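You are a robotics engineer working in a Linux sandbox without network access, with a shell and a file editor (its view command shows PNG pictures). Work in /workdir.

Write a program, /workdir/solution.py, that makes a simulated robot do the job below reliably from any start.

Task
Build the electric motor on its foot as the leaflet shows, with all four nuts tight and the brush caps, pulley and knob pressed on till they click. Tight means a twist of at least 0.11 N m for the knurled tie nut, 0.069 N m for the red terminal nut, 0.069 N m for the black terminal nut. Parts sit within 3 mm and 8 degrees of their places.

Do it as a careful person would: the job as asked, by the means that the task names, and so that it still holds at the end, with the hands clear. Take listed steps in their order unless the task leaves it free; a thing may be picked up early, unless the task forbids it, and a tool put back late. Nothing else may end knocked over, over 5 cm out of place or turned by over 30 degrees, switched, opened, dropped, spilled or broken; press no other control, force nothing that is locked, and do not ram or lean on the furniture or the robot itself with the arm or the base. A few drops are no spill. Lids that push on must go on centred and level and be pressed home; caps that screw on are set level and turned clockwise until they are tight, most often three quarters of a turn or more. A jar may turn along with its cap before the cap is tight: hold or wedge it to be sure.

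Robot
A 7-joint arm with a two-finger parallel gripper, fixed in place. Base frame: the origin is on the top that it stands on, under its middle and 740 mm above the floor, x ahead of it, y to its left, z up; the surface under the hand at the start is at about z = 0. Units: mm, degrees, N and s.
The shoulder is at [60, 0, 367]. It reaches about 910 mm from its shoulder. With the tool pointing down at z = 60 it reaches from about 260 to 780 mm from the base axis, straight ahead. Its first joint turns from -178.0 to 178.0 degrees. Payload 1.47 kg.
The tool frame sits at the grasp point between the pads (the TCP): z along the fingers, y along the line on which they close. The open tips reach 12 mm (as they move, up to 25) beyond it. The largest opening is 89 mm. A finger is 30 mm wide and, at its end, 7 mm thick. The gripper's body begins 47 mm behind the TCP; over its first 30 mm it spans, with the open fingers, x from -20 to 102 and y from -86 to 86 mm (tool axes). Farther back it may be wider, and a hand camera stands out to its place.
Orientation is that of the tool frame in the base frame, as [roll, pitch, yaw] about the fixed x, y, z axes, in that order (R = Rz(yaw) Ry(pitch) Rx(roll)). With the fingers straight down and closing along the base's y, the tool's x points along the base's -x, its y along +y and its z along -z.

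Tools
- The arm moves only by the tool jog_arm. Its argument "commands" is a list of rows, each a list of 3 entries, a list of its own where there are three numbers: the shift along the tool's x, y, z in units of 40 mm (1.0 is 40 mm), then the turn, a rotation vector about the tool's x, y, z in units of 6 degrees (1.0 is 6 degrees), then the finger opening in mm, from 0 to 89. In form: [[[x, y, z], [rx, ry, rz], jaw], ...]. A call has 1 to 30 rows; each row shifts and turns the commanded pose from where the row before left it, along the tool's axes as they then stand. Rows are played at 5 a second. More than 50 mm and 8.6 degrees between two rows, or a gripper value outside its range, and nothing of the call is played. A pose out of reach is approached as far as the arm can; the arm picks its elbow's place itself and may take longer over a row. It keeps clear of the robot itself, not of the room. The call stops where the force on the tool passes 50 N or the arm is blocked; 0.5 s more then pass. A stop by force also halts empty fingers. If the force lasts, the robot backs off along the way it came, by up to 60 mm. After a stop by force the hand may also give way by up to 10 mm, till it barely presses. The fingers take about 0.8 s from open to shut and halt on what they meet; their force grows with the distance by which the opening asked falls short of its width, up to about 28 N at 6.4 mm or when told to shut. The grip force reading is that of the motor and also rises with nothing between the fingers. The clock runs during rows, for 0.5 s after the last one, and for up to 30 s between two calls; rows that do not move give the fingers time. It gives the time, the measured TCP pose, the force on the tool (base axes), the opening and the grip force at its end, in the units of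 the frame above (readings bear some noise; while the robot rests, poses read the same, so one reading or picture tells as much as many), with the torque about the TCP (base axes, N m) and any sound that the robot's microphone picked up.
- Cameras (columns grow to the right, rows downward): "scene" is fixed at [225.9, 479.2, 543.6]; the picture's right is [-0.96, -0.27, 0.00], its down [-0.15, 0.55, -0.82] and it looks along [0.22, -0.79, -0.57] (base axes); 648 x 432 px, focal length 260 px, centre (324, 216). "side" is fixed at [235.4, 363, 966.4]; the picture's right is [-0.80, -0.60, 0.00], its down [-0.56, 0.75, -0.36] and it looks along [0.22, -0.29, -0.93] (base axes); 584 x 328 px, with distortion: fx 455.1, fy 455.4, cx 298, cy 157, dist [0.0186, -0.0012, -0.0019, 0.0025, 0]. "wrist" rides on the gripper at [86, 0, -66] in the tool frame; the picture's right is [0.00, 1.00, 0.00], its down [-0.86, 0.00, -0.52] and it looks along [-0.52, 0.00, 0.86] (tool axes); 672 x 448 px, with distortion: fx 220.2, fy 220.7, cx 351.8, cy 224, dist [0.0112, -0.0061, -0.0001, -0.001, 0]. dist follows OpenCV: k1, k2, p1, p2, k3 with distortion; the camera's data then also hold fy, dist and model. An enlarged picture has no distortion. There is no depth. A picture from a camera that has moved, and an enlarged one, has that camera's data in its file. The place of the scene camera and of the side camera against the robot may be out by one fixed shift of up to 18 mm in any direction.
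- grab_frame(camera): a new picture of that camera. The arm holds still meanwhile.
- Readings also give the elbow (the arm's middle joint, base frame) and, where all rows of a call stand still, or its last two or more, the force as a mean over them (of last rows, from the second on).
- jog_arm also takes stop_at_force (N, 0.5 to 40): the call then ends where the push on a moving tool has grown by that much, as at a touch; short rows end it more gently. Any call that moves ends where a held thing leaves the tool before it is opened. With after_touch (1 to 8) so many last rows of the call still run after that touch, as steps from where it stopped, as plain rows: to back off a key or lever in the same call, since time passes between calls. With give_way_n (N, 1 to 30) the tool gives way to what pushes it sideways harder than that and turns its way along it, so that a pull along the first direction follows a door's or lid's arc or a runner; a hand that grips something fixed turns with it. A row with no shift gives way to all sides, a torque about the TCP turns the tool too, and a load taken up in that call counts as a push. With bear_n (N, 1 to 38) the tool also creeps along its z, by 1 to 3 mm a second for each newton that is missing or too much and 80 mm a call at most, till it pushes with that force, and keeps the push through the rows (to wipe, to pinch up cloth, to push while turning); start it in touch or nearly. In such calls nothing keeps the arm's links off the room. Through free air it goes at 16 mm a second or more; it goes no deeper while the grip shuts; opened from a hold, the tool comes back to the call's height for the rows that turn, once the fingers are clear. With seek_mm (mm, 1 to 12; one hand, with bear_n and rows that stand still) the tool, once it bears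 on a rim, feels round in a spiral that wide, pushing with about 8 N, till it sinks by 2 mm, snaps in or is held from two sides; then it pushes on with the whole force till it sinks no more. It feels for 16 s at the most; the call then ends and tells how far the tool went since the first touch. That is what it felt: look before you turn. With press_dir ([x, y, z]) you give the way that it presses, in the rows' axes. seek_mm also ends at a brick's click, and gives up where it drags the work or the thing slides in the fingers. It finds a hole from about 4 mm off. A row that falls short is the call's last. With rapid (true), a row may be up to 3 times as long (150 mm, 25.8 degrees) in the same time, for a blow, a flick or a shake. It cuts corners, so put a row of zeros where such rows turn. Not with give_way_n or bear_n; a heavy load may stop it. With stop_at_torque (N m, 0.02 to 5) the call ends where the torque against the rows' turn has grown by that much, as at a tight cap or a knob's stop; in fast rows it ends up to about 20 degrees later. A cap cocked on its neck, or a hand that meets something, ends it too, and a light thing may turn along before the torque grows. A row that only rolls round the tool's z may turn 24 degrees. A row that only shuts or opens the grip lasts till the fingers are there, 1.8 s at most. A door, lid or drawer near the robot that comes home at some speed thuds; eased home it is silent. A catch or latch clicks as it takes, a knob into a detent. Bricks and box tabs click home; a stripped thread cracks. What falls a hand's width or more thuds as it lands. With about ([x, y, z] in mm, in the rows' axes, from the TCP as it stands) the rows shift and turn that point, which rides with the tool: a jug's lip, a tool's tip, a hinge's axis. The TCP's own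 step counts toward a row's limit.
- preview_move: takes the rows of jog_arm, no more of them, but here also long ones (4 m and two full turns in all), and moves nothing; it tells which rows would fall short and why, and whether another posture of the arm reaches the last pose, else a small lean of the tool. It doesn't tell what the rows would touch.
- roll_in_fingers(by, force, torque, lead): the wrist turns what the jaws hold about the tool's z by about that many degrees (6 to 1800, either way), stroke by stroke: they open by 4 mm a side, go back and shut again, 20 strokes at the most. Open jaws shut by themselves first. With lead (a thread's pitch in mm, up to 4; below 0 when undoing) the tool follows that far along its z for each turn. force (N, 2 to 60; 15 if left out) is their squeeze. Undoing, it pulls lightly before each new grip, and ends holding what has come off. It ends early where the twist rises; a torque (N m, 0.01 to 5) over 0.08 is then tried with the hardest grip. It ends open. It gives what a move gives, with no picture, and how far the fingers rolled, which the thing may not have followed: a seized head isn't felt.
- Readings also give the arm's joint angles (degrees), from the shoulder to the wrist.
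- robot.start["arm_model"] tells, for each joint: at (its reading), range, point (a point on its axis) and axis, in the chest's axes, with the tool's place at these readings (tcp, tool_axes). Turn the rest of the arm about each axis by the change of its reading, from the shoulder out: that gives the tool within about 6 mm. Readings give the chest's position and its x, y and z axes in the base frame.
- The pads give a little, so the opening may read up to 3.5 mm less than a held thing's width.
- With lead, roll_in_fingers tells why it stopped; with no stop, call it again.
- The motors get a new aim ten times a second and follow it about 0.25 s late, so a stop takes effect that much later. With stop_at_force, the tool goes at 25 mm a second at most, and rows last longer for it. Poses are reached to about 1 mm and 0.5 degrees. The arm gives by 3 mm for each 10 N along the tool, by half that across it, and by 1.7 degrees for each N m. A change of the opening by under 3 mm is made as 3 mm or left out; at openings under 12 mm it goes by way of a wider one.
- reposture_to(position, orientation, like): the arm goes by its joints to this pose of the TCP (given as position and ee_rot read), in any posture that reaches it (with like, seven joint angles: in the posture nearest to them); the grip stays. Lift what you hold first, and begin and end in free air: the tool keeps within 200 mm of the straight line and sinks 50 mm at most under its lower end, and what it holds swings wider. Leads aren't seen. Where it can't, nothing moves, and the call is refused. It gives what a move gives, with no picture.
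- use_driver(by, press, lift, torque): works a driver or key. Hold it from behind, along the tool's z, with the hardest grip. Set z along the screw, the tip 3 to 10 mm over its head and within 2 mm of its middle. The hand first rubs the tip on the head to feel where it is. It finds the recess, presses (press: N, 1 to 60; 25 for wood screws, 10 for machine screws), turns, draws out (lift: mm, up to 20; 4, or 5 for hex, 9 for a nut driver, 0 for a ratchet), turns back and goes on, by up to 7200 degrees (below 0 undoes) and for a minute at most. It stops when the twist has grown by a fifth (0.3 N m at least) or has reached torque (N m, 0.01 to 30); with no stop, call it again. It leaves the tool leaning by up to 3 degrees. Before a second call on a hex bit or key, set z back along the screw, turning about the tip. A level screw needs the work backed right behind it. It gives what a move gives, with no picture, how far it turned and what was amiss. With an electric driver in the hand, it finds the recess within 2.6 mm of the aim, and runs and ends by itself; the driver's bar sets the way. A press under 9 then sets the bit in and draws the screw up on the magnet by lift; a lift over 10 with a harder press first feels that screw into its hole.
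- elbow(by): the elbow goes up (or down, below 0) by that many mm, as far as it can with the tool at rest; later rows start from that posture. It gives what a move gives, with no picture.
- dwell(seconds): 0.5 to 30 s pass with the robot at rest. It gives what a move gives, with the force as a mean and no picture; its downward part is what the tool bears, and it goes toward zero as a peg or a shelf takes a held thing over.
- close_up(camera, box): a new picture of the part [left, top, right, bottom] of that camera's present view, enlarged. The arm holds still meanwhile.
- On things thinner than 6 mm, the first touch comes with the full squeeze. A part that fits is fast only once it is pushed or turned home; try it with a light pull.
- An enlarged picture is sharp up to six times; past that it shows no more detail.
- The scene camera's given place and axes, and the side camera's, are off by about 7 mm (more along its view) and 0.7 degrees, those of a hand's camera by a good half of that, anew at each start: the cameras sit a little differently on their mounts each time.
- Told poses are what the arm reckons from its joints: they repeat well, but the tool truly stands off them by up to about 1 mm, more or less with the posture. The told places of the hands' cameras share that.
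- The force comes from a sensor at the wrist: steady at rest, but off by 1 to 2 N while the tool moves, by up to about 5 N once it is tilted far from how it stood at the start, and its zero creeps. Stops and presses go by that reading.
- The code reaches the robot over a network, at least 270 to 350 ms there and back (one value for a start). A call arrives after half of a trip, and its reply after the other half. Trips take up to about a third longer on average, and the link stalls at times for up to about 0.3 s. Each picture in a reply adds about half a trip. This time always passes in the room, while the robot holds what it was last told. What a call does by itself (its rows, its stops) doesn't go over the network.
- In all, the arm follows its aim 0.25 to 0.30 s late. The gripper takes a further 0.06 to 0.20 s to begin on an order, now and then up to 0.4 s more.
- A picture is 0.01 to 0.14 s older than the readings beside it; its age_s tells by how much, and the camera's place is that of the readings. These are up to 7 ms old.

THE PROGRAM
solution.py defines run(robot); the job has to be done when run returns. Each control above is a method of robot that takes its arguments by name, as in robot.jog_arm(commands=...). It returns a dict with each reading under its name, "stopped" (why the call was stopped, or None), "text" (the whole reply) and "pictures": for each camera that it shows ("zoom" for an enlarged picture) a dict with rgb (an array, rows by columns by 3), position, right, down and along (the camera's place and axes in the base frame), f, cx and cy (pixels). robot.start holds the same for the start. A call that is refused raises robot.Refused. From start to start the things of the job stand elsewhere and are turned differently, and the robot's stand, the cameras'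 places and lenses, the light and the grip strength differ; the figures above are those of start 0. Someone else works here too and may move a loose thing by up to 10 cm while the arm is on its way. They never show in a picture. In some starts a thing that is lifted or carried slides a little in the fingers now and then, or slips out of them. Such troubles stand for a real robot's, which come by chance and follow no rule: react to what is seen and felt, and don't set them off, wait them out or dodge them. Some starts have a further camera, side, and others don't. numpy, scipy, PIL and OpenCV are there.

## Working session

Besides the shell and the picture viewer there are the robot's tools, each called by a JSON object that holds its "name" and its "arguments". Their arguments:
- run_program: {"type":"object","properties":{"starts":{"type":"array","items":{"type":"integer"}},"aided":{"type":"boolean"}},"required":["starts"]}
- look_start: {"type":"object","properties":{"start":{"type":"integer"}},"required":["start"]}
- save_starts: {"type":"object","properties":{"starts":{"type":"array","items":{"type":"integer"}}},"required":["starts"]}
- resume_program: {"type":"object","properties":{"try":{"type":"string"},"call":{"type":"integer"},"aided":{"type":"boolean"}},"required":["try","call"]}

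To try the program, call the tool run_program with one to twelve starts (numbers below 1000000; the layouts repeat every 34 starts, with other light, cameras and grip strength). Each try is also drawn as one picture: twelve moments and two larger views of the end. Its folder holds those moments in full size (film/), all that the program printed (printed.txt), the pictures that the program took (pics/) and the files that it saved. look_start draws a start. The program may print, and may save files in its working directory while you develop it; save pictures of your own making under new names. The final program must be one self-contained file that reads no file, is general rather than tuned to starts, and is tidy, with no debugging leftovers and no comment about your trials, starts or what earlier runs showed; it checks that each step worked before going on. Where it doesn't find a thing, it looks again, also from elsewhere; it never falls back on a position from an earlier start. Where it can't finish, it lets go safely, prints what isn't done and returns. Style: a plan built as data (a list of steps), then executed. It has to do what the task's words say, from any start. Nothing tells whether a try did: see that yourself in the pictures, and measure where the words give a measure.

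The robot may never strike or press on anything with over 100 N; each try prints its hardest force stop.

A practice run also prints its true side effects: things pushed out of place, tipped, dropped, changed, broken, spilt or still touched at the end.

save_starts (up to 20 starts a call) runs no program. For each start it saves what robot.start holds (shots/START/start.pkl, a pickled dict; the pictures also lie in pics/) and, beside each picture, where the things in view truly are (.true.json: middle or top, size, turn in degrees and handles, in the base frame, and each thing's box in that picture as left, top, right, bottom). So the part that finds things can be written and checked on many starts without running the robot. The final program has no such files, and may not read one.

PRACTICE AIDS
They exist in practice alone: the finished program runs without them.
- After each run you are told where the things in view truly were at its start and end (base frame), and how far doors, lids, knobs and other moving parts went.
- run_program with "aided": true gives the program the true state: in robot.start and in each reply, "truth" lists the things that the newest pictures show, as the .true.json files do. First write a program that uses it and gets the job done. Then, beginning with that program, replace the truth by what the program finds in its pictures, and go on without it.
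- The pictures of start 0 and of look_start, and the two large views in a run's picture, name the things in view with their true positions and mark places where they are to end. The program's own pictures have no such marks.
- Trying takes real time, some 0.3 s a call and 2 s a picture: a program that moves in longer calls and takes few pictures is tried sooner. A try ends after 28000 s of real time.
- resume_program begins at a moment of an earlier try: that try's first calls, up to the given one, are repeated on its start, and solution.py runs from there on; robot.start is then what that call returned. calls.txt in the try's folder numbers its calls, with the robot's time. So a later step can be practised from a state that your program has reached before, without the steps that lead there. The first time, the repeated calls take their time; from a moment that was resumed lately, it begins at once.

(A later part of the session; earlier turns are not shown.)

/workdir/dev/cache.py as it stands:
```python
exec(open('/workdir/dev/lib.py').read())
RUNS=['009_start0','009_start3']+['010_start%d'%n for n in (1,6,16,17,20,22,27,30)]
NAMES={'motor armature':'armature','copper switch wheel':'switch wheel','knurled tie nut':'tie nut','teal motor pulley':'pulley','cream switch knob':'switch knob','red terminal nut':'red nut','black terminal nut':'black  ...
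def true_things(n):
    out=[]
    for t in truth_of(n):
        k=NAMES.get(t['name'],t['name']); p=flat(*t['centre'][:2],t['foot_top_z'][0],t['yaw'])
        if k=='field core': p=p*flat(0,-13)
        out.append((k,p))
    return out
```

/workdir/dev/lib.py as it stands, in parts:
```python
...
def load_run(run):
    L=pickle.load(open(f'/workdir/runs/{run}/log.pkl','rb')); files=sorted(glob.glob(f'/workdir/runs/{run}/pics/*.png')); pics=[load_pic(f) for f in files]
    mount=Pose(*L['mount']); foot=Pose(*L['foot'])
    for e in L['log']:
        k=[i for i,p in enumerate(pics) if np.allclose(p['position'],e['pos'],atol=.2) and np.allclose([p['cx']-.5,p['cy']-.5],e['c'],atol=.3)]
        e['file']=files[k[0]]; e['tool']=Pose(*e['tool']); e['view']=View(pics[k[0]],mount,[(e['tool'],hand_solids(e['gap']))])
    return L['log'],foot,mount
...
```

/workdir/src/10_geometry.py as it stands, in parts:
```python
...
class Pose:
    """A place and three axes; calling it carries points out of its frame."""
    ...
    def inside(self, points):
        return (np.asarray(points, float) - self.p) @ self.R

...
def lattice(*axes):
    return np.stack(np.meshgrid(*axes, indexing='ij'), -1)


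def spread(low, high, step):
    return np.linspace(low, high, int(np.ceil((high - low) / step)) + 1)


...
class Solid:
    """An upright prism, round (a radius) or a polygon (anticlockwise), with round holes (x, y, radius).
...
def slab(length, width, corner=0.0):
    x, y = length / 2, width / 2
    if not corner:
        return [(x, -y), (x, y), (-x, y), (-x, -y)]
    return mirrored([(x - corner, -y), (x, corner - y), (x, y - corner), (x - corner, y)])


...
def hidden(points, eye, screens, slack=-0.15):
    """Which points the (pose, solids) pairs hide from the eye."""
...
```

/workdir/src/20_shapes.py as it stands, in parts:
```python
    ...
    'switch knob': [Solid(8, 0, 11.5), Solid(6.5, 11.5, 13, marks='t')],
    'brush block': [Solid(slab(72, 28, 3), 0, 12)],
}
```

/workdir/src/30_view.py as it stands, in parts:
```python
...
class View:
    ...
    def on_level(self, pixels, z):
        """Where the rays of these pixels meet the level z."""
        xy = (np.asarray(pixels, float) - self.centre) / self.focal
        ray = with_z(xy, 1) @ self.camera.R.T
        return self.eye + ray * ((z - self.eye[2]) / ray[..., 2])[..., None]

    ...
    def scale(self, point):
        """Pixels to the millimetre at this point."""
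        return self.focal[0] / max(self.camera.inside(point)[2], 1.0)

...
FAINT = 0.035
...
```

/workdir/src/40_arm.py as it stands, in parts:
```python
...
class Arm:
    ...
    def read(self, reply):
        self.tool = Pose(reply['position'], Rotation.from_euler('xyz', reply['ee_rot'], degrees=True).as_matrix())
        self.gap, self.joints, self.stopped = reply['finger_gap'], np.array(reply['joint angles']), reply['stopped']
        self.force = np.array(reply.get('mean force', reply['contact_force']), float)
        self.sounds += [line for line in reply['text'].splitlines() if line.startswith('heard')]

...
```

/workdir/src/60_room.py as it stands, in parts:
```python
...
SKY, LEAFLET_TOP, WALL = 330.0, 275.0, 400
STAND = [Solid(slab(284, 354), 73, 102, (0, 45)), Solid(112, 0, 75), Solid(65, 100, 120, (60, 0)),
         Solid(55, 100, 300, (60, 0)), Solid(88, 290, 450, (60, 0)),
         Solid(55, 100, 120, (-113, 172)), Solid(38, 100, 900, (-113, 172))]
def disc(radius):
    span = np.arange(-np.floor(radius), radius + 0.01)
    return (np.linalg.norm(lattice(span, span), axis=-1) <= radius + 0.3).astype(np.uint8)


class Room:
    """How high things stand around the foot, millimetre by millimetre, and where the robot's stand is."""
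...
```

{"name": "run_program", "arguments": {"starts": [35,39,40,54,57,63,41,42,59,36]}}

```text
start 35: the program ran to its end; ended at 124 s after 91 calls; force stops 0; side effects: none; picture: runs/024_start35/film.png
truly, at the start (base frame, mm): steel spacer middle [585.0, -324.0, 6.0], turned -114.0 degrees; brass spacer middle [384.0, -284.0, 8.0], turned 133.0 degrees; steel spacer middle [171.0, -52.0, 6.0], turned -8.0 degrees; brass spacer middle [317.0, -285.0, 8.0], turned 41.0 degrees; field core middle [11.0, -242.0, 9.0], turned -54.0 degrees; field coil middle [232.0, -297.0, 22.0], turned -62.0 degrees; motor armature middle [308.0, -223.0, 43.0], turned -175.0 degrees; brush plate middle [625.0, -123.0, 15.0], turned 2.0 degrees; carbon brush middle [201.0, -122.0, 16.0], turned 22.0 degrees; carbon brush middle [236.0, -107.0, 16.0], turned 22.0 degrees; copper switch wheel middle [460.0, -58.0, 6.0], turned -58.0 degrees; knurled tie nut middle [397.0, -63.0, 5.0], turned 41.0 degrees; knurled tie nut middle [622.0, -288.0, 5.0], turned -18.0 degrees; brush cap middle [709.0, -229.0, 8.0], turned 166.0 degrees; brush cap middle [723.0, -102.0, 8.0], turned 39.0 degrees; teal motor pulley middle [640.0, -6.0, 7.0], turned 95.0 degrees
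truly, at the end (base frame, mm): steel spacer middle [585.0, -324.0, 6.0], turned -114.0 degrees; brass spacer middle [384.0, -284.0, 8.0], turned 133.0 degrees; steel spacer middle [171.0, -52.0, 6.0], turned -8.0 degrees; brass spacer middle [317.0, -285.0, 8.0], turned 41.0 degrees; field core middle [11.0, -242.0, 9.0], turned -54.0 degrees; field coil middle [232.0, -297.0, 22.0], turned -62.0 degrees; motor armature middle [308.0, -223.0, 43.0], turned -175.0 degrees; brush plate middle [625.0, -123.0, 15.0], turned 2.0 degrees; copper switch wheel middle [460.0, -58.0, 6.0], turned -58.0 degrees; knurled tie nut middle [397.0, -63.0, 5.0], turned 41.0 degrees; knurled tie nut middle [622.0, -288.0, 5.0], turned -18.0 degrees; brush cap middle [709.0, -229.0, 8.0], turned 166.0 degrees; brush cap middle [723.0, -102.0, 8.0], turned 39.0 degrees; teal motor pulley middle [640.0, -6.0, 7.0], turned 95.0 degrees; cream switch knob middle [431.0, -266.0, 7.0], turned 37.0 degrees; red terminal nut middle [641.0, -196.0, 6.0], turned -100.0 degrees
[70, 64, 66, 64, 59, 64]
worst 4.59843992228944

start 39: the program ran to its end; ended at 130 s after 95 calls; force stops 0; side effects: none; picture: runs/024_start39/film.png
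truly, at the start (base frame, mm): steel spacer middle [630.0, 84.0, 6.0], turned 174.0 degrees; brass spacer middle [402.0, 153.0, 8.0], turned 82.0 degrees; steel spacer middle [565.0, 380.0, 6.0], turned -178.0 degrees; brass spacer middle [629.0, 274.0, 8.0], turned 56.0 degrees; field core middle [536.0, 224.0, 9.0], turned -132.0 degrees; field coil middle [406.0, 273.0, 22.0], turned -6.0 degrees; motor armature middle [653.0, 318.0, 43.0], turned -123.0 degrees; brush plate middle [367.0, -82.0, 15.0], turned -128.0 degrees; copper switch wheel middle [469.0, -123.0, 6.0], turned 9.0 degrees; knurled tie nut middle [277.0, -54.0, 5.0], turned 171.0 degrees; knurled tie nut middle [282.0, -129.0, 5.0], turned -90.0 degrees; brush cap middle [377.0, 58.0, 8.0], turned 166.0 degrees; brush cap middle [166.0, -8.0, 8.0], turned 4.0 degrees; teal motor pulley middle [361.0, 179.0, 7.0], turned -128.0 degrees; cream switch knob middle [616.0, 433.0, 7.0], turned -26.0 degrees; red terminal nut middle [264.0, 27.0, 6.0], turned 1.0 degrees
truly, at the end (base frame, mm): steel spacer middle [630.0, 84.0, 6.0], turned 174.0 degrees; brass spacer middle [402.0, 153.0, 8.0], turned 82.0 degrees; steel spacer middle [565.0, 380.0, 6.0], turned -178.0 degrees; brass spacer middle [629.0, 274.0, 8.0], turned 56.0 degrees; field core middle [536.0, 224.0, 9.0], turned -132.0 degrees; field coil middle [406.0, 273.0, 22.0], turned -6.0 degrees; motor armature middle [653.0, 318.0, 43.0], turned -123.0 degrees; brush plate middle [367.0, -82.0, 15.0], turned -128.0 degrees; carbon brush middle [734.0, 172.0, 16.0], turned -137.0 degrees; carbon brush middle [706.0, 146.0, 16.0], turned -137.0 degrees; copper switch wheel middle [469.0, -123.0, 6.0], turned 9.0 degrees; knurled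 tie nut middle [277.0, -54.0, 5.0], turned 171.0 degrees; knurled tie nut middle [282.0, -129.0, 5.0], turned -90.0 degrees; brush cap middle [377.0, 58.0, 8.0], turned 166.0 degrees; brush cap middle [166.0, -8.0, 8.0], turned 4.0 degrees; teal motor pulley middle [361.0, 179.0, 7.0], turned -128.0 degrees
[68, 63, 67, 67, 66, 65]
worst 3.000268641472521

start 40: the program ran to its end; ended at 124 s after 95 calls; force stops 0; side effects: none; picture: runs/024_start40/film.png
truly, at the start (base frame, mm): steel spacer middle [631.0, 281.0, 6.0], turned 136.0 degrees; brass spacer middle [408.0, 220.0, 8.0], turned -59.0 degrees; steel spacer middle [374.0, 145.0, 6.0], turned -21.0 degrees; brass spacer middle [105.0, 352.0, 8.0], turned -48.0 degrees; field core middle [306.0, 273.0, 9.0], turned -23.0 degrees; field coil middle [174.0, 248.0, 22.0], turned -18.0 degrees; motor armature middle [391.0, 314.0, 37.0], turned 156.0 degrees; brush plate middle [661.0, 376.0, 15.0], turned 8.0 degrees; carbon brush middle [309.0, 410.0, 16.0], turned -2.0 degrees; carbon brush middle [347.0, 409.0, 16.0], turned -2.0 degrees; copper switch wheel middle [478.0, 417.0, 6.0], turned -61.0 degrees; knurled tie nut middle [445.0, 152.0, 5.0], turned -137.0 degrees; knurled tie nut middle [709.0, 63.0, 5.0], turned -146.0 degrees; brush cap middle [697.0, 479.0, 8.0], turned 63.0 degrees; brush cap middle [719.0, 435.0, 8.0], turned 114.0 degrees; teal motor pulley middle [774.0, 242.0, 7.0], turned 43.0 degrees
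truly, at the end (base frame, mm): steel spacer middle [631.0, 281.0, 6.0], turned 136.0 degrees; brass spacer middle [408.0, 220.0, 8.0], turned -59.0 degrees; steel spacer middle [374.0, 145.0, 6.0], turned -21.0 degrees; brass spacer middle [105.0, 352.0, 8.0], turned -48.0 degrees; field core middle [306.0, 273.0, 9.0], turned -23.0 degrees; field coil middle [174.0, 248.0, 22.0], turned -18.0 degrees; motor armature middle [391.0, 314.0, 37.0], turned 156.0 degrees; brush plate middle [661.0, 376.0, 15.0], turned 8.0 degrees; carbon brush middle [309.0, 410.0, 16.0], turned -2.0 degrees; carbon brush middle [347.0, 409.0, 16.0], turned -2.0 degrees; copper switch wheel middle [478.0, 417.0, 6.0], turned -61.0 degrees; knurled tie nut middle [445.0, 152.0, 5.0], turned -137.0 degrees; knurled tie nut middle [709.0, 63.0, 5.0], turned -146.0 degrees; brush cap middle [697.0, 479.0, 8.0], turned 63.0 degrees; brush cap middle [719.0, 435.0, 8.0], turned 114.0 degrees; teal motor pulley middle [774.0, 242.0, 7.0], turned 43.0 degrees
[67, 65, 68, 64, 59, 63]
worst 5.8907797127069585

start 54: the program ran to its end; ended at 118 s after 91 calls; force stops 0; side effects: none; picture: runs/024_start54/film.png
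truly, at the start (base frame, mm): steel spacer middle [3.0, 475.0, 6.0], turned 75.0 degrees; brass spacer middle [200.0, 167.0, 8.0], turned -76.0 degrees; steel spacer middle [314.0, 223.0, 6.0], turned -33.0 degrees; brass spacer middle [454.0, 171.0, 8.0], turned 57.0 degrees; field core middle [224.0, 307.0, 9.0], turned -160.0 degrees; field coil middle [60.0, 253.0, 22.0], turned -100.0 degrees; motor armature middle [340.0, 419.0, 18.0], turned -2.0 degrees; brush plate middle [544.0, 228.0, 15.0], turned 37.0 degrees; copper switch wheel middle [314.0, 423.0, 6.0], turned 86.0 degrees; knurled tie nut middle [429.0, 76.0, 5.0], turned 160.0 degrees; knurled tie nut middle [538.0, 50.0, 5.0], turned -166.0 degrees; brush cap middle [650.0, 377.0, 8.0], turned 35.0 degrees; brush cap middle [651.0, 435.0, 8.0], turned -26.0 degrees; teal motor pulley middle [323.0, 160.0, 7.0], turned -171.0 degrees; cream switch knob middle [245.0, 163.0, 7.0], turned 34.0 degrees; red terminal nut middle [416.0, 161.0, 6.0], turned -94.0 degrees
truly, at the end (base frame, mm): steel spacer middle [3.0, 475.0, 6.0], turned 75.0 degrees; brass spacer middle [200.0, 167.0, 8.0], turned -76.0 degrees; steel spacer middle [314.0, 223.0, 6.0], turned -33.0 degrees; brass spacer middle [454.0, 171.0, 8.0], turned 57.0 degrees; field core middle [224.0, 307.0, 9.0], turned -160.0 degrees; field coil middle [60.0, 253.0, 22.0], turned -100.0 degrees; motor armature middle [340.0, 419.0, 18.0], turned -2.0 degrees; brush plate middle [544.0, 228.0, 15.0], turned 37.0 degrees; copper switch wheel middle [314.0, 423.0, 6.0], turned 86.0 degrees; knurled tie nut middle [429.0, 76.0, 5.0], turned 160.0 degrees; knurled tie nut middle [538.0, 50.0, 5.0], turned -166.0 degrees; brush cap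 middle [650.0, 377.0, 8.0], turned 35.0 degrees; brush cap middle [651.0, 435.0, 8.0], turned -26.0 degrees; teal motor pulley middle [323.0, 160.0, 7.0], turned -171.0 degrees; cream switch knob middle [245.0, 163.0, 7.0], turned 34.0 degrees; red terminal nut middle [416.0, 161.0, 6.0], turned -94.0 degrees
[67, 66, 68, 63, 64, 65]
worst 8.199230481605092

start 57: the program ran to its end; ended at 124 s after 87 calls; force stops 0; side effects: none; picture: runs/024_start57/film.png
truly, at the start (base frame, mm): steel spacer middle [520.0, 157.0, 6.0], turned -7.0 degrees; brass spacer middle [172.0, 110.0, 8.0], turned -147.0 degrees; steel spacer middle [294.0, 210.0, 6.0], turned -84.0 degrees; brass spacer middle [476.0, 352.0, 8.0], turned 28.0 degrees; field core middle [203.0, 244.0, 9.0], turned 133.0 degrees; field coil middle [296.0, 46.0, 22.0], turned 174.0 degrees; motor armature middle [65.0, 384.0, 43.0], turned 83.0 degrees; brush plate middle [559.0, 293.0, 15.0], turned -10.0 degrees; carbon brush middle [254.0, 358.0, 16.0], turned -24.0 degrees; copper switch wheel middle [644.0, 19.0, 6.0], turned 76.0 degrees; knurled tie nut middle [657.0, 322.0, 5.0], turned 132.0 degrees; knurled tie nut middle [415.0, 142.0, 5.0], turned -84.0 degrees; brush cap middle [648.0, 416.0, 8.0], turned -93.0 degrees; brush cap middle [531.0, 369.0, 8.0], turned -15.0 degrees; teal motor pulley middle [671.0, 170.0, 7.0], turned -144.0 degrees; cream switch knob middle [365.0, 151.0, 7.0], turned -54.0 degrees
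truly, at the end (base frame, mm): steel spacer middle [520.0, 157.0, 6.0], turned -7.0 degrees; brass spacer middle [172.0, 110.0, 8.0], turned -147.0 degrees; steel spacer middle [294.0, 210.0, 6.0], turned -84.0 degrees; brass spacer middle [476.0, 352.0, 8.0], turned 28.0 degrees; field core middle [203.0, 244.0, 9.0], turned 133.0 degrees; field coil middle [296.0, 46.0, 22.0], turned 174.0 degrees; motor armature middle [65.0, 384.0, 43.0], turned 83.0 degrees; brush plate middle [559.0, 293.0, 15.0], turned -10.0 degrees; copper switch wheel middle [644.0, 19.0, 6.0], turned 76.0 degrees; knurled tie nut middle [657.0, 322.0, 5.0], turned 132.0 degrees; knurled tie nut middle [415.0, 142.0, 5.0], turned -84.0 degrees; brush cap middle [648.0, 416.0, 8.0], turned -93.0 degrees; brush cap middle [531.0, 369.0, 8.0], turned -15.0 degrees; teal motor pulley middle [671.0, 170.0, 7.0], turned -144.0 degrees; cream switch knob middle [365.0, 151.0, 7.0], turned -54.0 degrees; red terminal nut middle [556.0, 155.0, 6.0], turned -33.0 degrees
[68, 66, 68, 66, 63, 65]
worst 9.60244211444445

start 63: the program ran to its end; ended at 132 s after 95 calls; force stops 0; side effects: none; picture: runs/024_start63/film.png
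truly, at the start (base frame, mm): steel spacer middle [642.0, -219.0, 6.0], turned -20.0 degrees; brass spacer middle [337.0, -154.0, 8.0], turned -16.0 degrees; steel spacer middle [611.0, -28.0, 6.0], turned -36.0 degrees; brass spacer middle [300.0, -192.0, 8.0], turned 144.0 degrees; field core middle [477.0, -67.0, 9.0], turned -48.0 degrees; field coil middle [633.0, -156.0, 22.0], turned 6.0 degrees; motor armature middle [758.0, -439.0, 43.0], turned -108.0 degrees; brush plate middle [217.0, -261.0, 15.0], turned 179.0 degrees; carbon brush middle [648.0, -342.0, 16.0], turned -158.0 degrees; carbon brush middle [613.0, -357.0, 16.0], turned -158.0 degrees; copper switch wheel middle [345.0, -308.0, 6.0], turned -83.0 degrees; knurled tie nut middle [179.0, -378.0, 5.0], turned 148.0 degrees; knurled tie nut middle [435.0, -354.0, 5.0], turned -135.0 degrees; brush cap middle [243.0, -205.0, 8.0], turned -95.0 degrees; brush cap middle [132.0, -163.0, 8.0], turned 83.0 degrees; teal motor pulley middle [549.0, -212.0, 7.0], turned 86.0 degrees
truly, at the end (base frame, mm): steel spacer middle [642.0, -219.0, 6.0], turned -20.0 degrees; brass spacer middle [337.0, -154.0, 8.0], turned -16.0 degrees; steel spacer middle [611.0, -28.0, 6.0], turned -36.0 degrees; brass spacer middle [300.0, -192.0, 8.0], turned 144.0 degrees; field core middle [477.0, -67.0, 9.0], turned -48.0 degrees; field coil middle [633.0, -156.0, 22.0], turned 6.0 degrees; motor armature middle [758.0, -439.0, 43.0], turned -108.0 degrees; brush plate middle [217.0, -261.0, 15.0], turned 179.0 degrees; carbon brush middle [648.0, -342.0, 16.0], turned -158.0 degrees; carbon brush middle [613.0, -357.0, 16.0], turned -158.0 degrees; copper switch wheel middle [345.0, -308.0, 6.0], turned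 -83.0 degrees; knurled tie nut middle [179.0, -378.0, 5.0], turned 148.0 degrees; knurled tie nut middle [435.0, -354.0, 5.0], turned -135.0 degrees; brush cap middle [243.0, -205.0, 8.0], turned -95.0 degrees; brush cap middle [132.0, -163.0, 8.0], turned 83.0 degrees; teal motor pulley middle [549.0, -212.0, 7.0], turned 86.0 degrees
[68, 63, 69, 64, 64, 65]
worst 9.299450266673787

start 41: the program ran to its end; ended at 115 s after 87 calls; force stops 0; side effects: none; picture: runs/024_start41/film.png
truly, at the start (base frame, mm): steel spacer middle [339.0, 88.0, 6.0], turned -139.0 degrees; brass spacer middle [271.0, 70.0, 8.0], turned -113.0 degrees; steel spacer middle [469.0, 404.0, 6.0], turned -139.0 degrees; brass spacer middle [273.0, -31.0, 8.0], turned 59.0 degrees; field core middle [256.0, 283.0, 9.0], turned -6.0 degrees; field coil middle [159.0, 374.0, 22.0], turned 70.0 degrees; motor armature middle [362.0, 40.0, 43.0], turned 21.0 degrees; brush plate middle [624.0, 223.0, 15.0], turned 28.0 degrees; copper switch wheel middle [600.0, 343.0, 6.0], turned -171.0 degrees; knurled tie nut middle [322.0, 198.0, 5.0], turned -56.0 degrees; knurled tie nut middle [309.0, 134.0, 5.0], turned 38.0 degrees; brush cap middle [467.0, 141.0, 8.0], turned -155.0 degrees; brush cap middle [720.0, 304.0, 8.0], turned -176.0 degrees; teal motor pulley middle [698.0, 410.0, 7.0], turned -175.0 degrees; cream switch knob middle [475.0, 360.0, 7.0], turned -172.0 degrees; red terminal nut middle [560.0, 10.0, 6.0], turned 113.0 degrees
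truly, at the end (base frame, mm): steel spacer middle [339.0, 88.0, 6.0], turned -139.0 degrees; brass spacer middle [271.0, 70.0, 8.0], turned -113.0 degrees; steel spacer middle [469.0, 404.0, 6.0], turned -139.0 degrees; brass spacer middle [273.0, -31.0, 8.0], turned 59.0 degrees; field core middle [256.0, 283.0, 9.0], turned -6.0 degrees; field coil middle [159.0, 374.0, 22.0], turned 70.0 degrees; motor armature middle [362.0, 40.0, 43.0], turned 21.0 degrees; brush plate middle [624.0, 223.0, 15.0], turned 28.0 degrees; copper switch wheel middle [600.0, 343.0, 6.0], turned -171.0 degrees; knurled tie nut middle [322.0, 198.0, 5.0], turned -56.0 degrees; knurled tie nut middle [309.0, 134.0, 5.0], turned 38.0 degrees; brush cap middle [467.0, 141.0, 8.0], turned -155.0 degrees; brush cap middle [720.0, 304.0, 8.0], turned -176.0 degrees; teal motor pulley middle [698.0, 410.0, 7.0], turned -175.0 degrees; cream switch knob middle [475.0, 360.0, 7.0], turned -172.0 degrees; red terminal nut middle [560.0, 10.0, 6.0], turned 113.0 degrees
[68, 66, 68, 65, 60, 62]
worst 9.1528085927986

start 42: the program ran to its end; ended at 128 s after 95 calls; force stops 0; side effects: none; picture: runs/024_start42/film.png
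truly, at the start (base frame, mm): steel spacer middle [444.0, 352.0, 6.0], turned 75.0 degrees; brass spacer middle [399.0, 179.0, 8.0], turned -150.0 degrees; steel spacer middle [139.0, 297.0, 6.0], turned 91.0 degrees; brass spacer middle [377.0, 109.0, 8.0], turned 20.0 degrees; field core middle [318.0, 234.0, 9.0], turned -1.0 degrees; field coil middle [243.0, 68.0, 22.0], turned -102.0 degrees; motor armature middle [273.0, 482.0, 43.0], turned 47.0 degrees; brush plate middle [662.0, 333.0, 15.0], turned 3.0 degrees; carbon brush middle [287.0, 373.0, 16.0], turned 27.0 degrees; carbon brush middle [321.0, 391.0, 16.0], turned 27.0 degrees; copper switch wheel middle [747.0, 202.0, 6.0], turned 22.0 degrees; knurled tie nut middle [731.0, 29.0, 5.0], turned 168.0 degrees; knurled tie nut middle [781.0, 320.0, 5.0], turned -18.0 degrees; brush cap middle [480.0, 160.0, 8.0], turned -151.0 degrees; brush cap middle [558.0, 333.0, 8.0], turned 89.0 degrees; teal motor pulley middle [394.0, 320.0, 7.0], turned 71.0 degrees
truly, at the end (base frame, mm): steel spacer middle [444.0, 352.0, 6.0], turned 75.0 degrees; brass spacer middle [399.0, 179.0, 8.0], turned -150.0 degrees; steel spacer middle [139.0, 297.0, 6.0], turned 91.0 degrees; brass spacer middle [377.0, 109.0, 8.0], turned 20.0 degrees; field core middle [318.0, 234.0, 9.0], turned -1.0 degrees; field coil middle [243.0, 68.0, 22.0], turned -102.0 degrees; motor armature middle [273.0, 482.0, 43.0], turned 47.0 degrees; brush plate middle [662.0, 333.0, 15.0], turned 3.0 degrees; copper switch wheel middle [747.0, 202.0, 6.0], turned 22.0 degrees; knurled tie nut middle [731.0, 29.0, 5.0], turned 168.0 degrees; knurled tie nut middle [781.0, 320.0, 5.0], turned -18.0 degrees; brush cap middle [480.0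, 160.0, 8.0], turned -151.0 degrees; brush cap middle [558.0, 333.0, 8.0], turned 89.0 degrees; teal motor pulley middle [394.0, 320.0, 7.0], turned 71.0 degrees; cream switch knob middle [416.0, 92.0, 7.0], turned 122.0 degrees; red terminal nut middle [661.0, 180.0, 6.0], turned -12.0 degrees
[66, 65, 67, 65, 59, 63]
worst 4.499221044363947

start 59: the program ran to its end; ended at 122 s after 95 calls; force stops 0; side effects: none; picture: runs/024_start59/film.png
truly, at the start (base frame, mm): steel spacer middle [525.0, 251.0, 6.0], turned 6.0 degrees; brass spacer middle [837.0, 172.0, 8.0], turned 124.0 degrees; steel spacer middle [376.0, 244.0, 6.0], turned 17.0 degrees; brass spacer middle [487.0, 399.0, 8.0], turned -84.0 degrees; field core middle [615.0, 99.0, 9.0], turned 125.0 degrees; field coil middle [586.0, 413.0, 22.0], turned -80.0 degrees; motor armature middle [449.0, 240.0, 43.0], turned 78.0 degrees; brush plate middle [518.0, 11.0, 15.0], turned -145.0 degrees; copper switch wheel middle [353.0, -98.0, 6.0], turned -124.0 degrees; knurled tie nut middle [494.0, 302.0, 5.0], turned 110.0 degrees; knurled tie nut middle [447.0, 355.0, 5.0], turned 159.0 degrees; brush cap middle [316.0, 246.0, 8.0], turned -125.0 degrees; brush cap middle [283.0, 215.0, 8.0], turned 111.0 degrees; teal motor pulley middle [389.0, 198.0, 7.0], turned 54.0 degrees; cream switch knob middle [660.0, 278.0, 7.0], turned -17.0 degrees; red terminal nut middle [329.0, 106.0, 6.0], turned 124.0 degrees
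truly, at the end (base frame, mm): steel spacer middle [525.0, 251.0, 6.0], turned 6.0 degrees; brass spacer middle [837.0, 172.0, 8.0], turned 124.0 degrees; steel spacer middle [376.0, 244.0, 6.0], turned 17.0 degrees; brass spacer middle [487.0, 399.0, 8.0], turned -84.0 degrees; field core middle [615.0, 99.0, 9.0], turned 125.0 degrees; field coil middle [586.0, 413.0, 22.0], turned -80.0 degrees; motor armature middle [449.0, 240.0, 43.0], turned 78.0 degrees; brush plate middle [518.0, 11.0, 15.0], turned -145.0 degrees; carbon brush middle [727.0, 204.0, 16.0], turned -110.0 degrees; carbon brush middle [715.0, 168.0, 16.0], turned -110.0 degrees; copper switch wheel middle [353.0, -98.0, 6.0], turned -124.0 degrees; knurled tie nut middle [494.0, 302.0, 5.0], turned 110.0 degrees; knurled tie nut middle [447.0, 355.0, 5.0], turned 159.0 degrees; brush cap middle [316.0, 246.0, 8.0], turned -125.0 degrees; brush cap middle [283.0, 215.0, 8.0], turned 111.0 degrees; teal motor pulley middle [389.0, 198.0, 7.0], turned 54.0 degrees
[69, 63, 67, 66, 65, 65]
worst 6.400323689302249

start 36: the program ran to its end; ended at 123 s after 95 calls; force stops 0; side effects: none; picture: runs/024_start36/film.png
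truly, at the start (base frame, mm): steel spacer middle [447.0, -184.0, 6.0], turned 116.0 degrees; brass spacer middle [481.0, -41.0, 8.0], turned 37.0 degrees; steel spacer middle [405.0, 184.0, 6.0], turned -145.0 degrees; brass spacer middle [611.0, -248.0, 8.0], turned -89.0 degrees; field core middle [584.0, 10.0, 9.0], turned 42.0 degrees; field coil middle [390.0, -144.0, 22.0], turned 152.0 degrees; motor armature middle [378.0, 21.0, 43.0], turned -22.0 degrees; brush plate middle [746.0, -277.0, 15.0], turned -31.0 degrees; carbon brush middle [495.0, 117.0, 16.0], turned -47.0 degrees; carbon brush middle [521.0, 89.0, 16.0], turned -47.0 degrees; copper switch wheel middle [633.0, -94.0, 6.0], turned -168.0 degrees; knurled tie nut middle [706.0, -355.0, 5.0], turned 130.0 degrees; knurled tie nut middle [431.0, -397.0, 5.0], turned 66.0 degrees; brush cap middle [705.0, -195.0, 8.0], turned 116.0 degrees; brush cap middle [800.0, -171.0, 8.0], turned 125.0 degrees; teal motor pulley middle [599.0, -423.0, 7.0], turned 77.0 degrees
truly, at the end (base frame, mm): steel spacer middle [447.0, -184.0, 6.0], turned 116.0 degrees; brass spacer middle [481.0, -41.0, 8.0], turned 37.0 degrees; steel spacer middle [405.0, 184.0, 6.0], turned -145.0 degrees; brass spacer middle [611.0, -248.0, 8.0], turned -89.0 degrees; field core middle [584.0, 10.0, 9.0], turned 42.0 degrees; field coil middle [390.0, -144.0, 22.0], turned 152.0 degrees; motor armature middle [378.0, 21.0, 43.0], turned -22.0 degrees; brush plate middle [746.0, -277.0, 15.0], turned -31.0 degrees; copper switch wheel middle [633.0, -94.0, 6.0], turned -168.0 degrees; knurled tie nut middle [706.0, -355.0, 5.0], turned 130.0 degrees; knurled tie nut middle [431.0, -397.0, 5.0], turned 66.0 degrees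; brush cap middle [705.0, -195.0, 8.0], turned 116.0 degrees; brush cap middle [800.0, -171.0, 8.0], turned 125.0 degrees; teal motor pulley middle [599.0, -423.0, 7.0], turned 77.0 degrees; cream switch knob middle [352.0, -184.0, 7.0], turned -136.0 degrees; red terminal nut middle [581.0, -286.0, 6.0], turned 168.0 degrees
[69, 65, 67, 66, 58, 61]
worst 6.4832876522495795
```

```bash
cd /workdir
sed -i "s/^RUNS=.*/RUNS=['024_start%d'%n for n in (35,39,40,54,57,63,41,42,59,36)]+['023_start0']/" dev/cache.py && python3 - <<'E'
exec(open('/workdir/dev/cache.py').read())
log,foot,mount=load_run('024_start54')
T=[e['view'].rgb[:,:,::-1] for e in log if e['tag']=='tile']
while len(T)%4: T.append(0*T[0])
im=np.vstack([np.hstack(T[i:i+4]) for i in range(0,len(T),4)]); cv2.imwrite('v/a.jpg',cv2.resize(im,None,fx=.68,fy=.68,interpolation=cv2.INTER_AREA))
E
```

```text
(no output)
```

View /workdir/v/a.jpg

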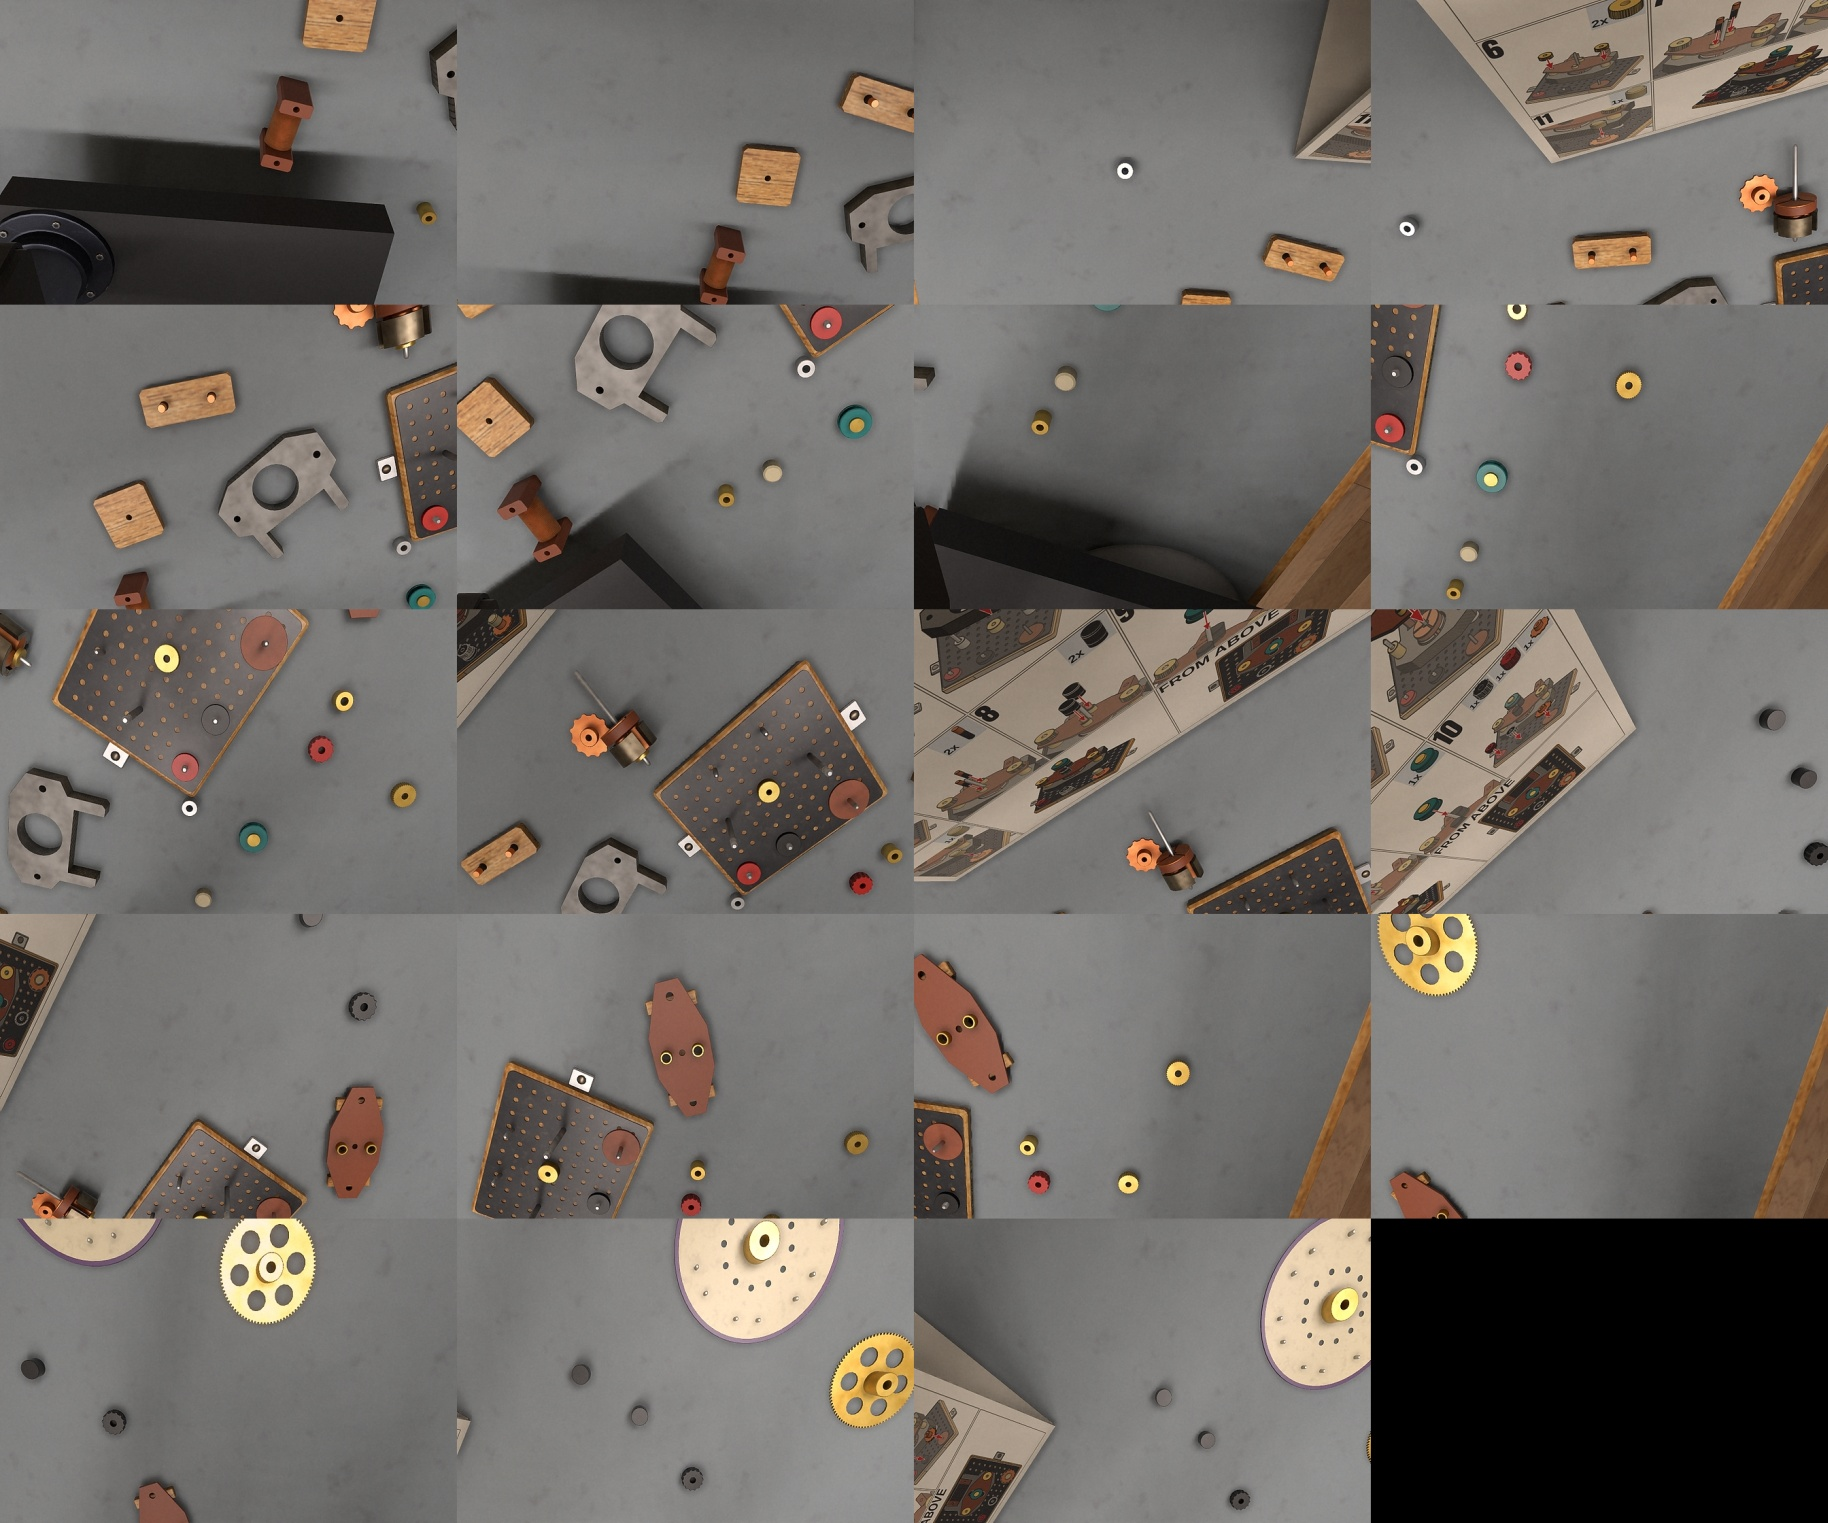

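```bash
cd /workdir && python3 - <<'E'
p='src/20_shapes.py'; s=open(p).read()
s=s.replace("""    'brush block': [Solid(slab(72, 28, 3), 0, 12)],
}""","""    'brush block': [Solid(slab(72, 28, 3), 0, 12)],
    'spare block': [Solid(slab(50, 50, 4), 0, 14, holes=[(0, 0, 2.6)])],
}""")
open(p,'w').write(s)
E
cat > src/65_find.py <<'E'
# ---------------------------------------------------------------- finding things in pictures

class Mosaic:
    """A stretch of the bench from above, a cell to the millimetre, put together from several close-ups."""

    def __init__(self, foot, views):
        self.foot, self.views, self.fields = foot, views, {}
        spans = np.vstack([self.footprint(view, 0) for view in views])
        self.corner = np.maximum(spans.min(0), Room.CORNER).astype(int)
        self.size = np.minimum(spans.max(0), Room.CORNER + Room.SIZE).astype(int) - self.corner
        self.sights = [self.sight(view) for view in views]

    @staticmethod
    def frame(view):
        return np.float32([[0, 0], [1, 0], [1, 1], [0, 1]] * (view.size - 1))

    def footprint(self, view, z):
        return self.foot.inside(view.on_level(self.frame(view), z))[:, :2]

    def laid_flat(self, view, image, z):
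        mapping = cv2.getPerspectiveTransform(self.frame(view), np.float32(self.footprint(view, z) - self.corner)[:, ::-1].copy())
        return cv2.warpPerspective(image, mapping, self.size[::-1].tolist())

    def sight(self, view):
        """Which pixels look past the hand and the robot's stand."""
        pixels = lattice(*[spread(0, side - 1, 6) for side in view.size[::-1]])[..., ::-1]
        blocked = hidden(view.on_level(pixels.reshape(-1, 2), 1), view.eye, view.screens + [(Pose(), STAND)], 1.0)
        sight = cv2.resize(np.float32(~blocked.reshape(pixels.shape[:2])), view.size.tolist())
        return cv2.erode(sight, disc(3), borderValue=0)

    def field(self, z):
        """The edges that lie at this height, as complex numbers: their strength and twice their direction."""
        if z not in self.fields:
            total, count = 0, 0
            for view, sight in zip(self.views, self.sights):
                tone = self.laid_flat(view, view.tone(max(1, round(0.5 * view.scale(self.foot.p)))), z)
                across, along = cv2.Sobel(tone, -1, 0, 1, scale=1 / 8), cv2.Sobel(tone, -1, 1, 0, scale=1 / 8)
                edge = np.dstack([(across ** 2 - along ** 2) @ np.ones(3, np.float32), 2 * across * along @ np.ones(3, np.float32)])
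                seen = self.laid_flat(view, sight, z)
                total = total + edge * (seen / (np.hypot(edge[..., 0], edge[..., 1]) + FAINT ** 2))[..., None]
                count = count + seen
            self.fields[z] = cv2.GaussianBlur(total / np.maximum(count, 1)[..., None], (0, 0), 0.7).view(np.complex64)[..., 0]
        return self.fields[z]
E
python3 - <<'E'
exec(open('/workdir/dev/cache.py').read())
import time
log,foot,mount=load_run('024_start54'); V=[e['view'] for e in log if e['tag']=='tile']
t=time.time(); m=Mosaic(foot,V); print(m.size,time.time()-t); t=time.time(); E=m.field(12); print(time.time()-t)
hsv=np.dstack([(np.angle(E)+np.pi)/np.pi*90,np.full(E.shape,255),np.abs(E)*255]).astype(np.uint8)
cv2.imwrite('v/a.png',cv2.cvtColor(hsv,cv2.COLOR_HSV2BGR).transpose(1,0,2)[::-1])
E
```

```text
[1067  897] 7.325886487960815
0.6705067157745361
```

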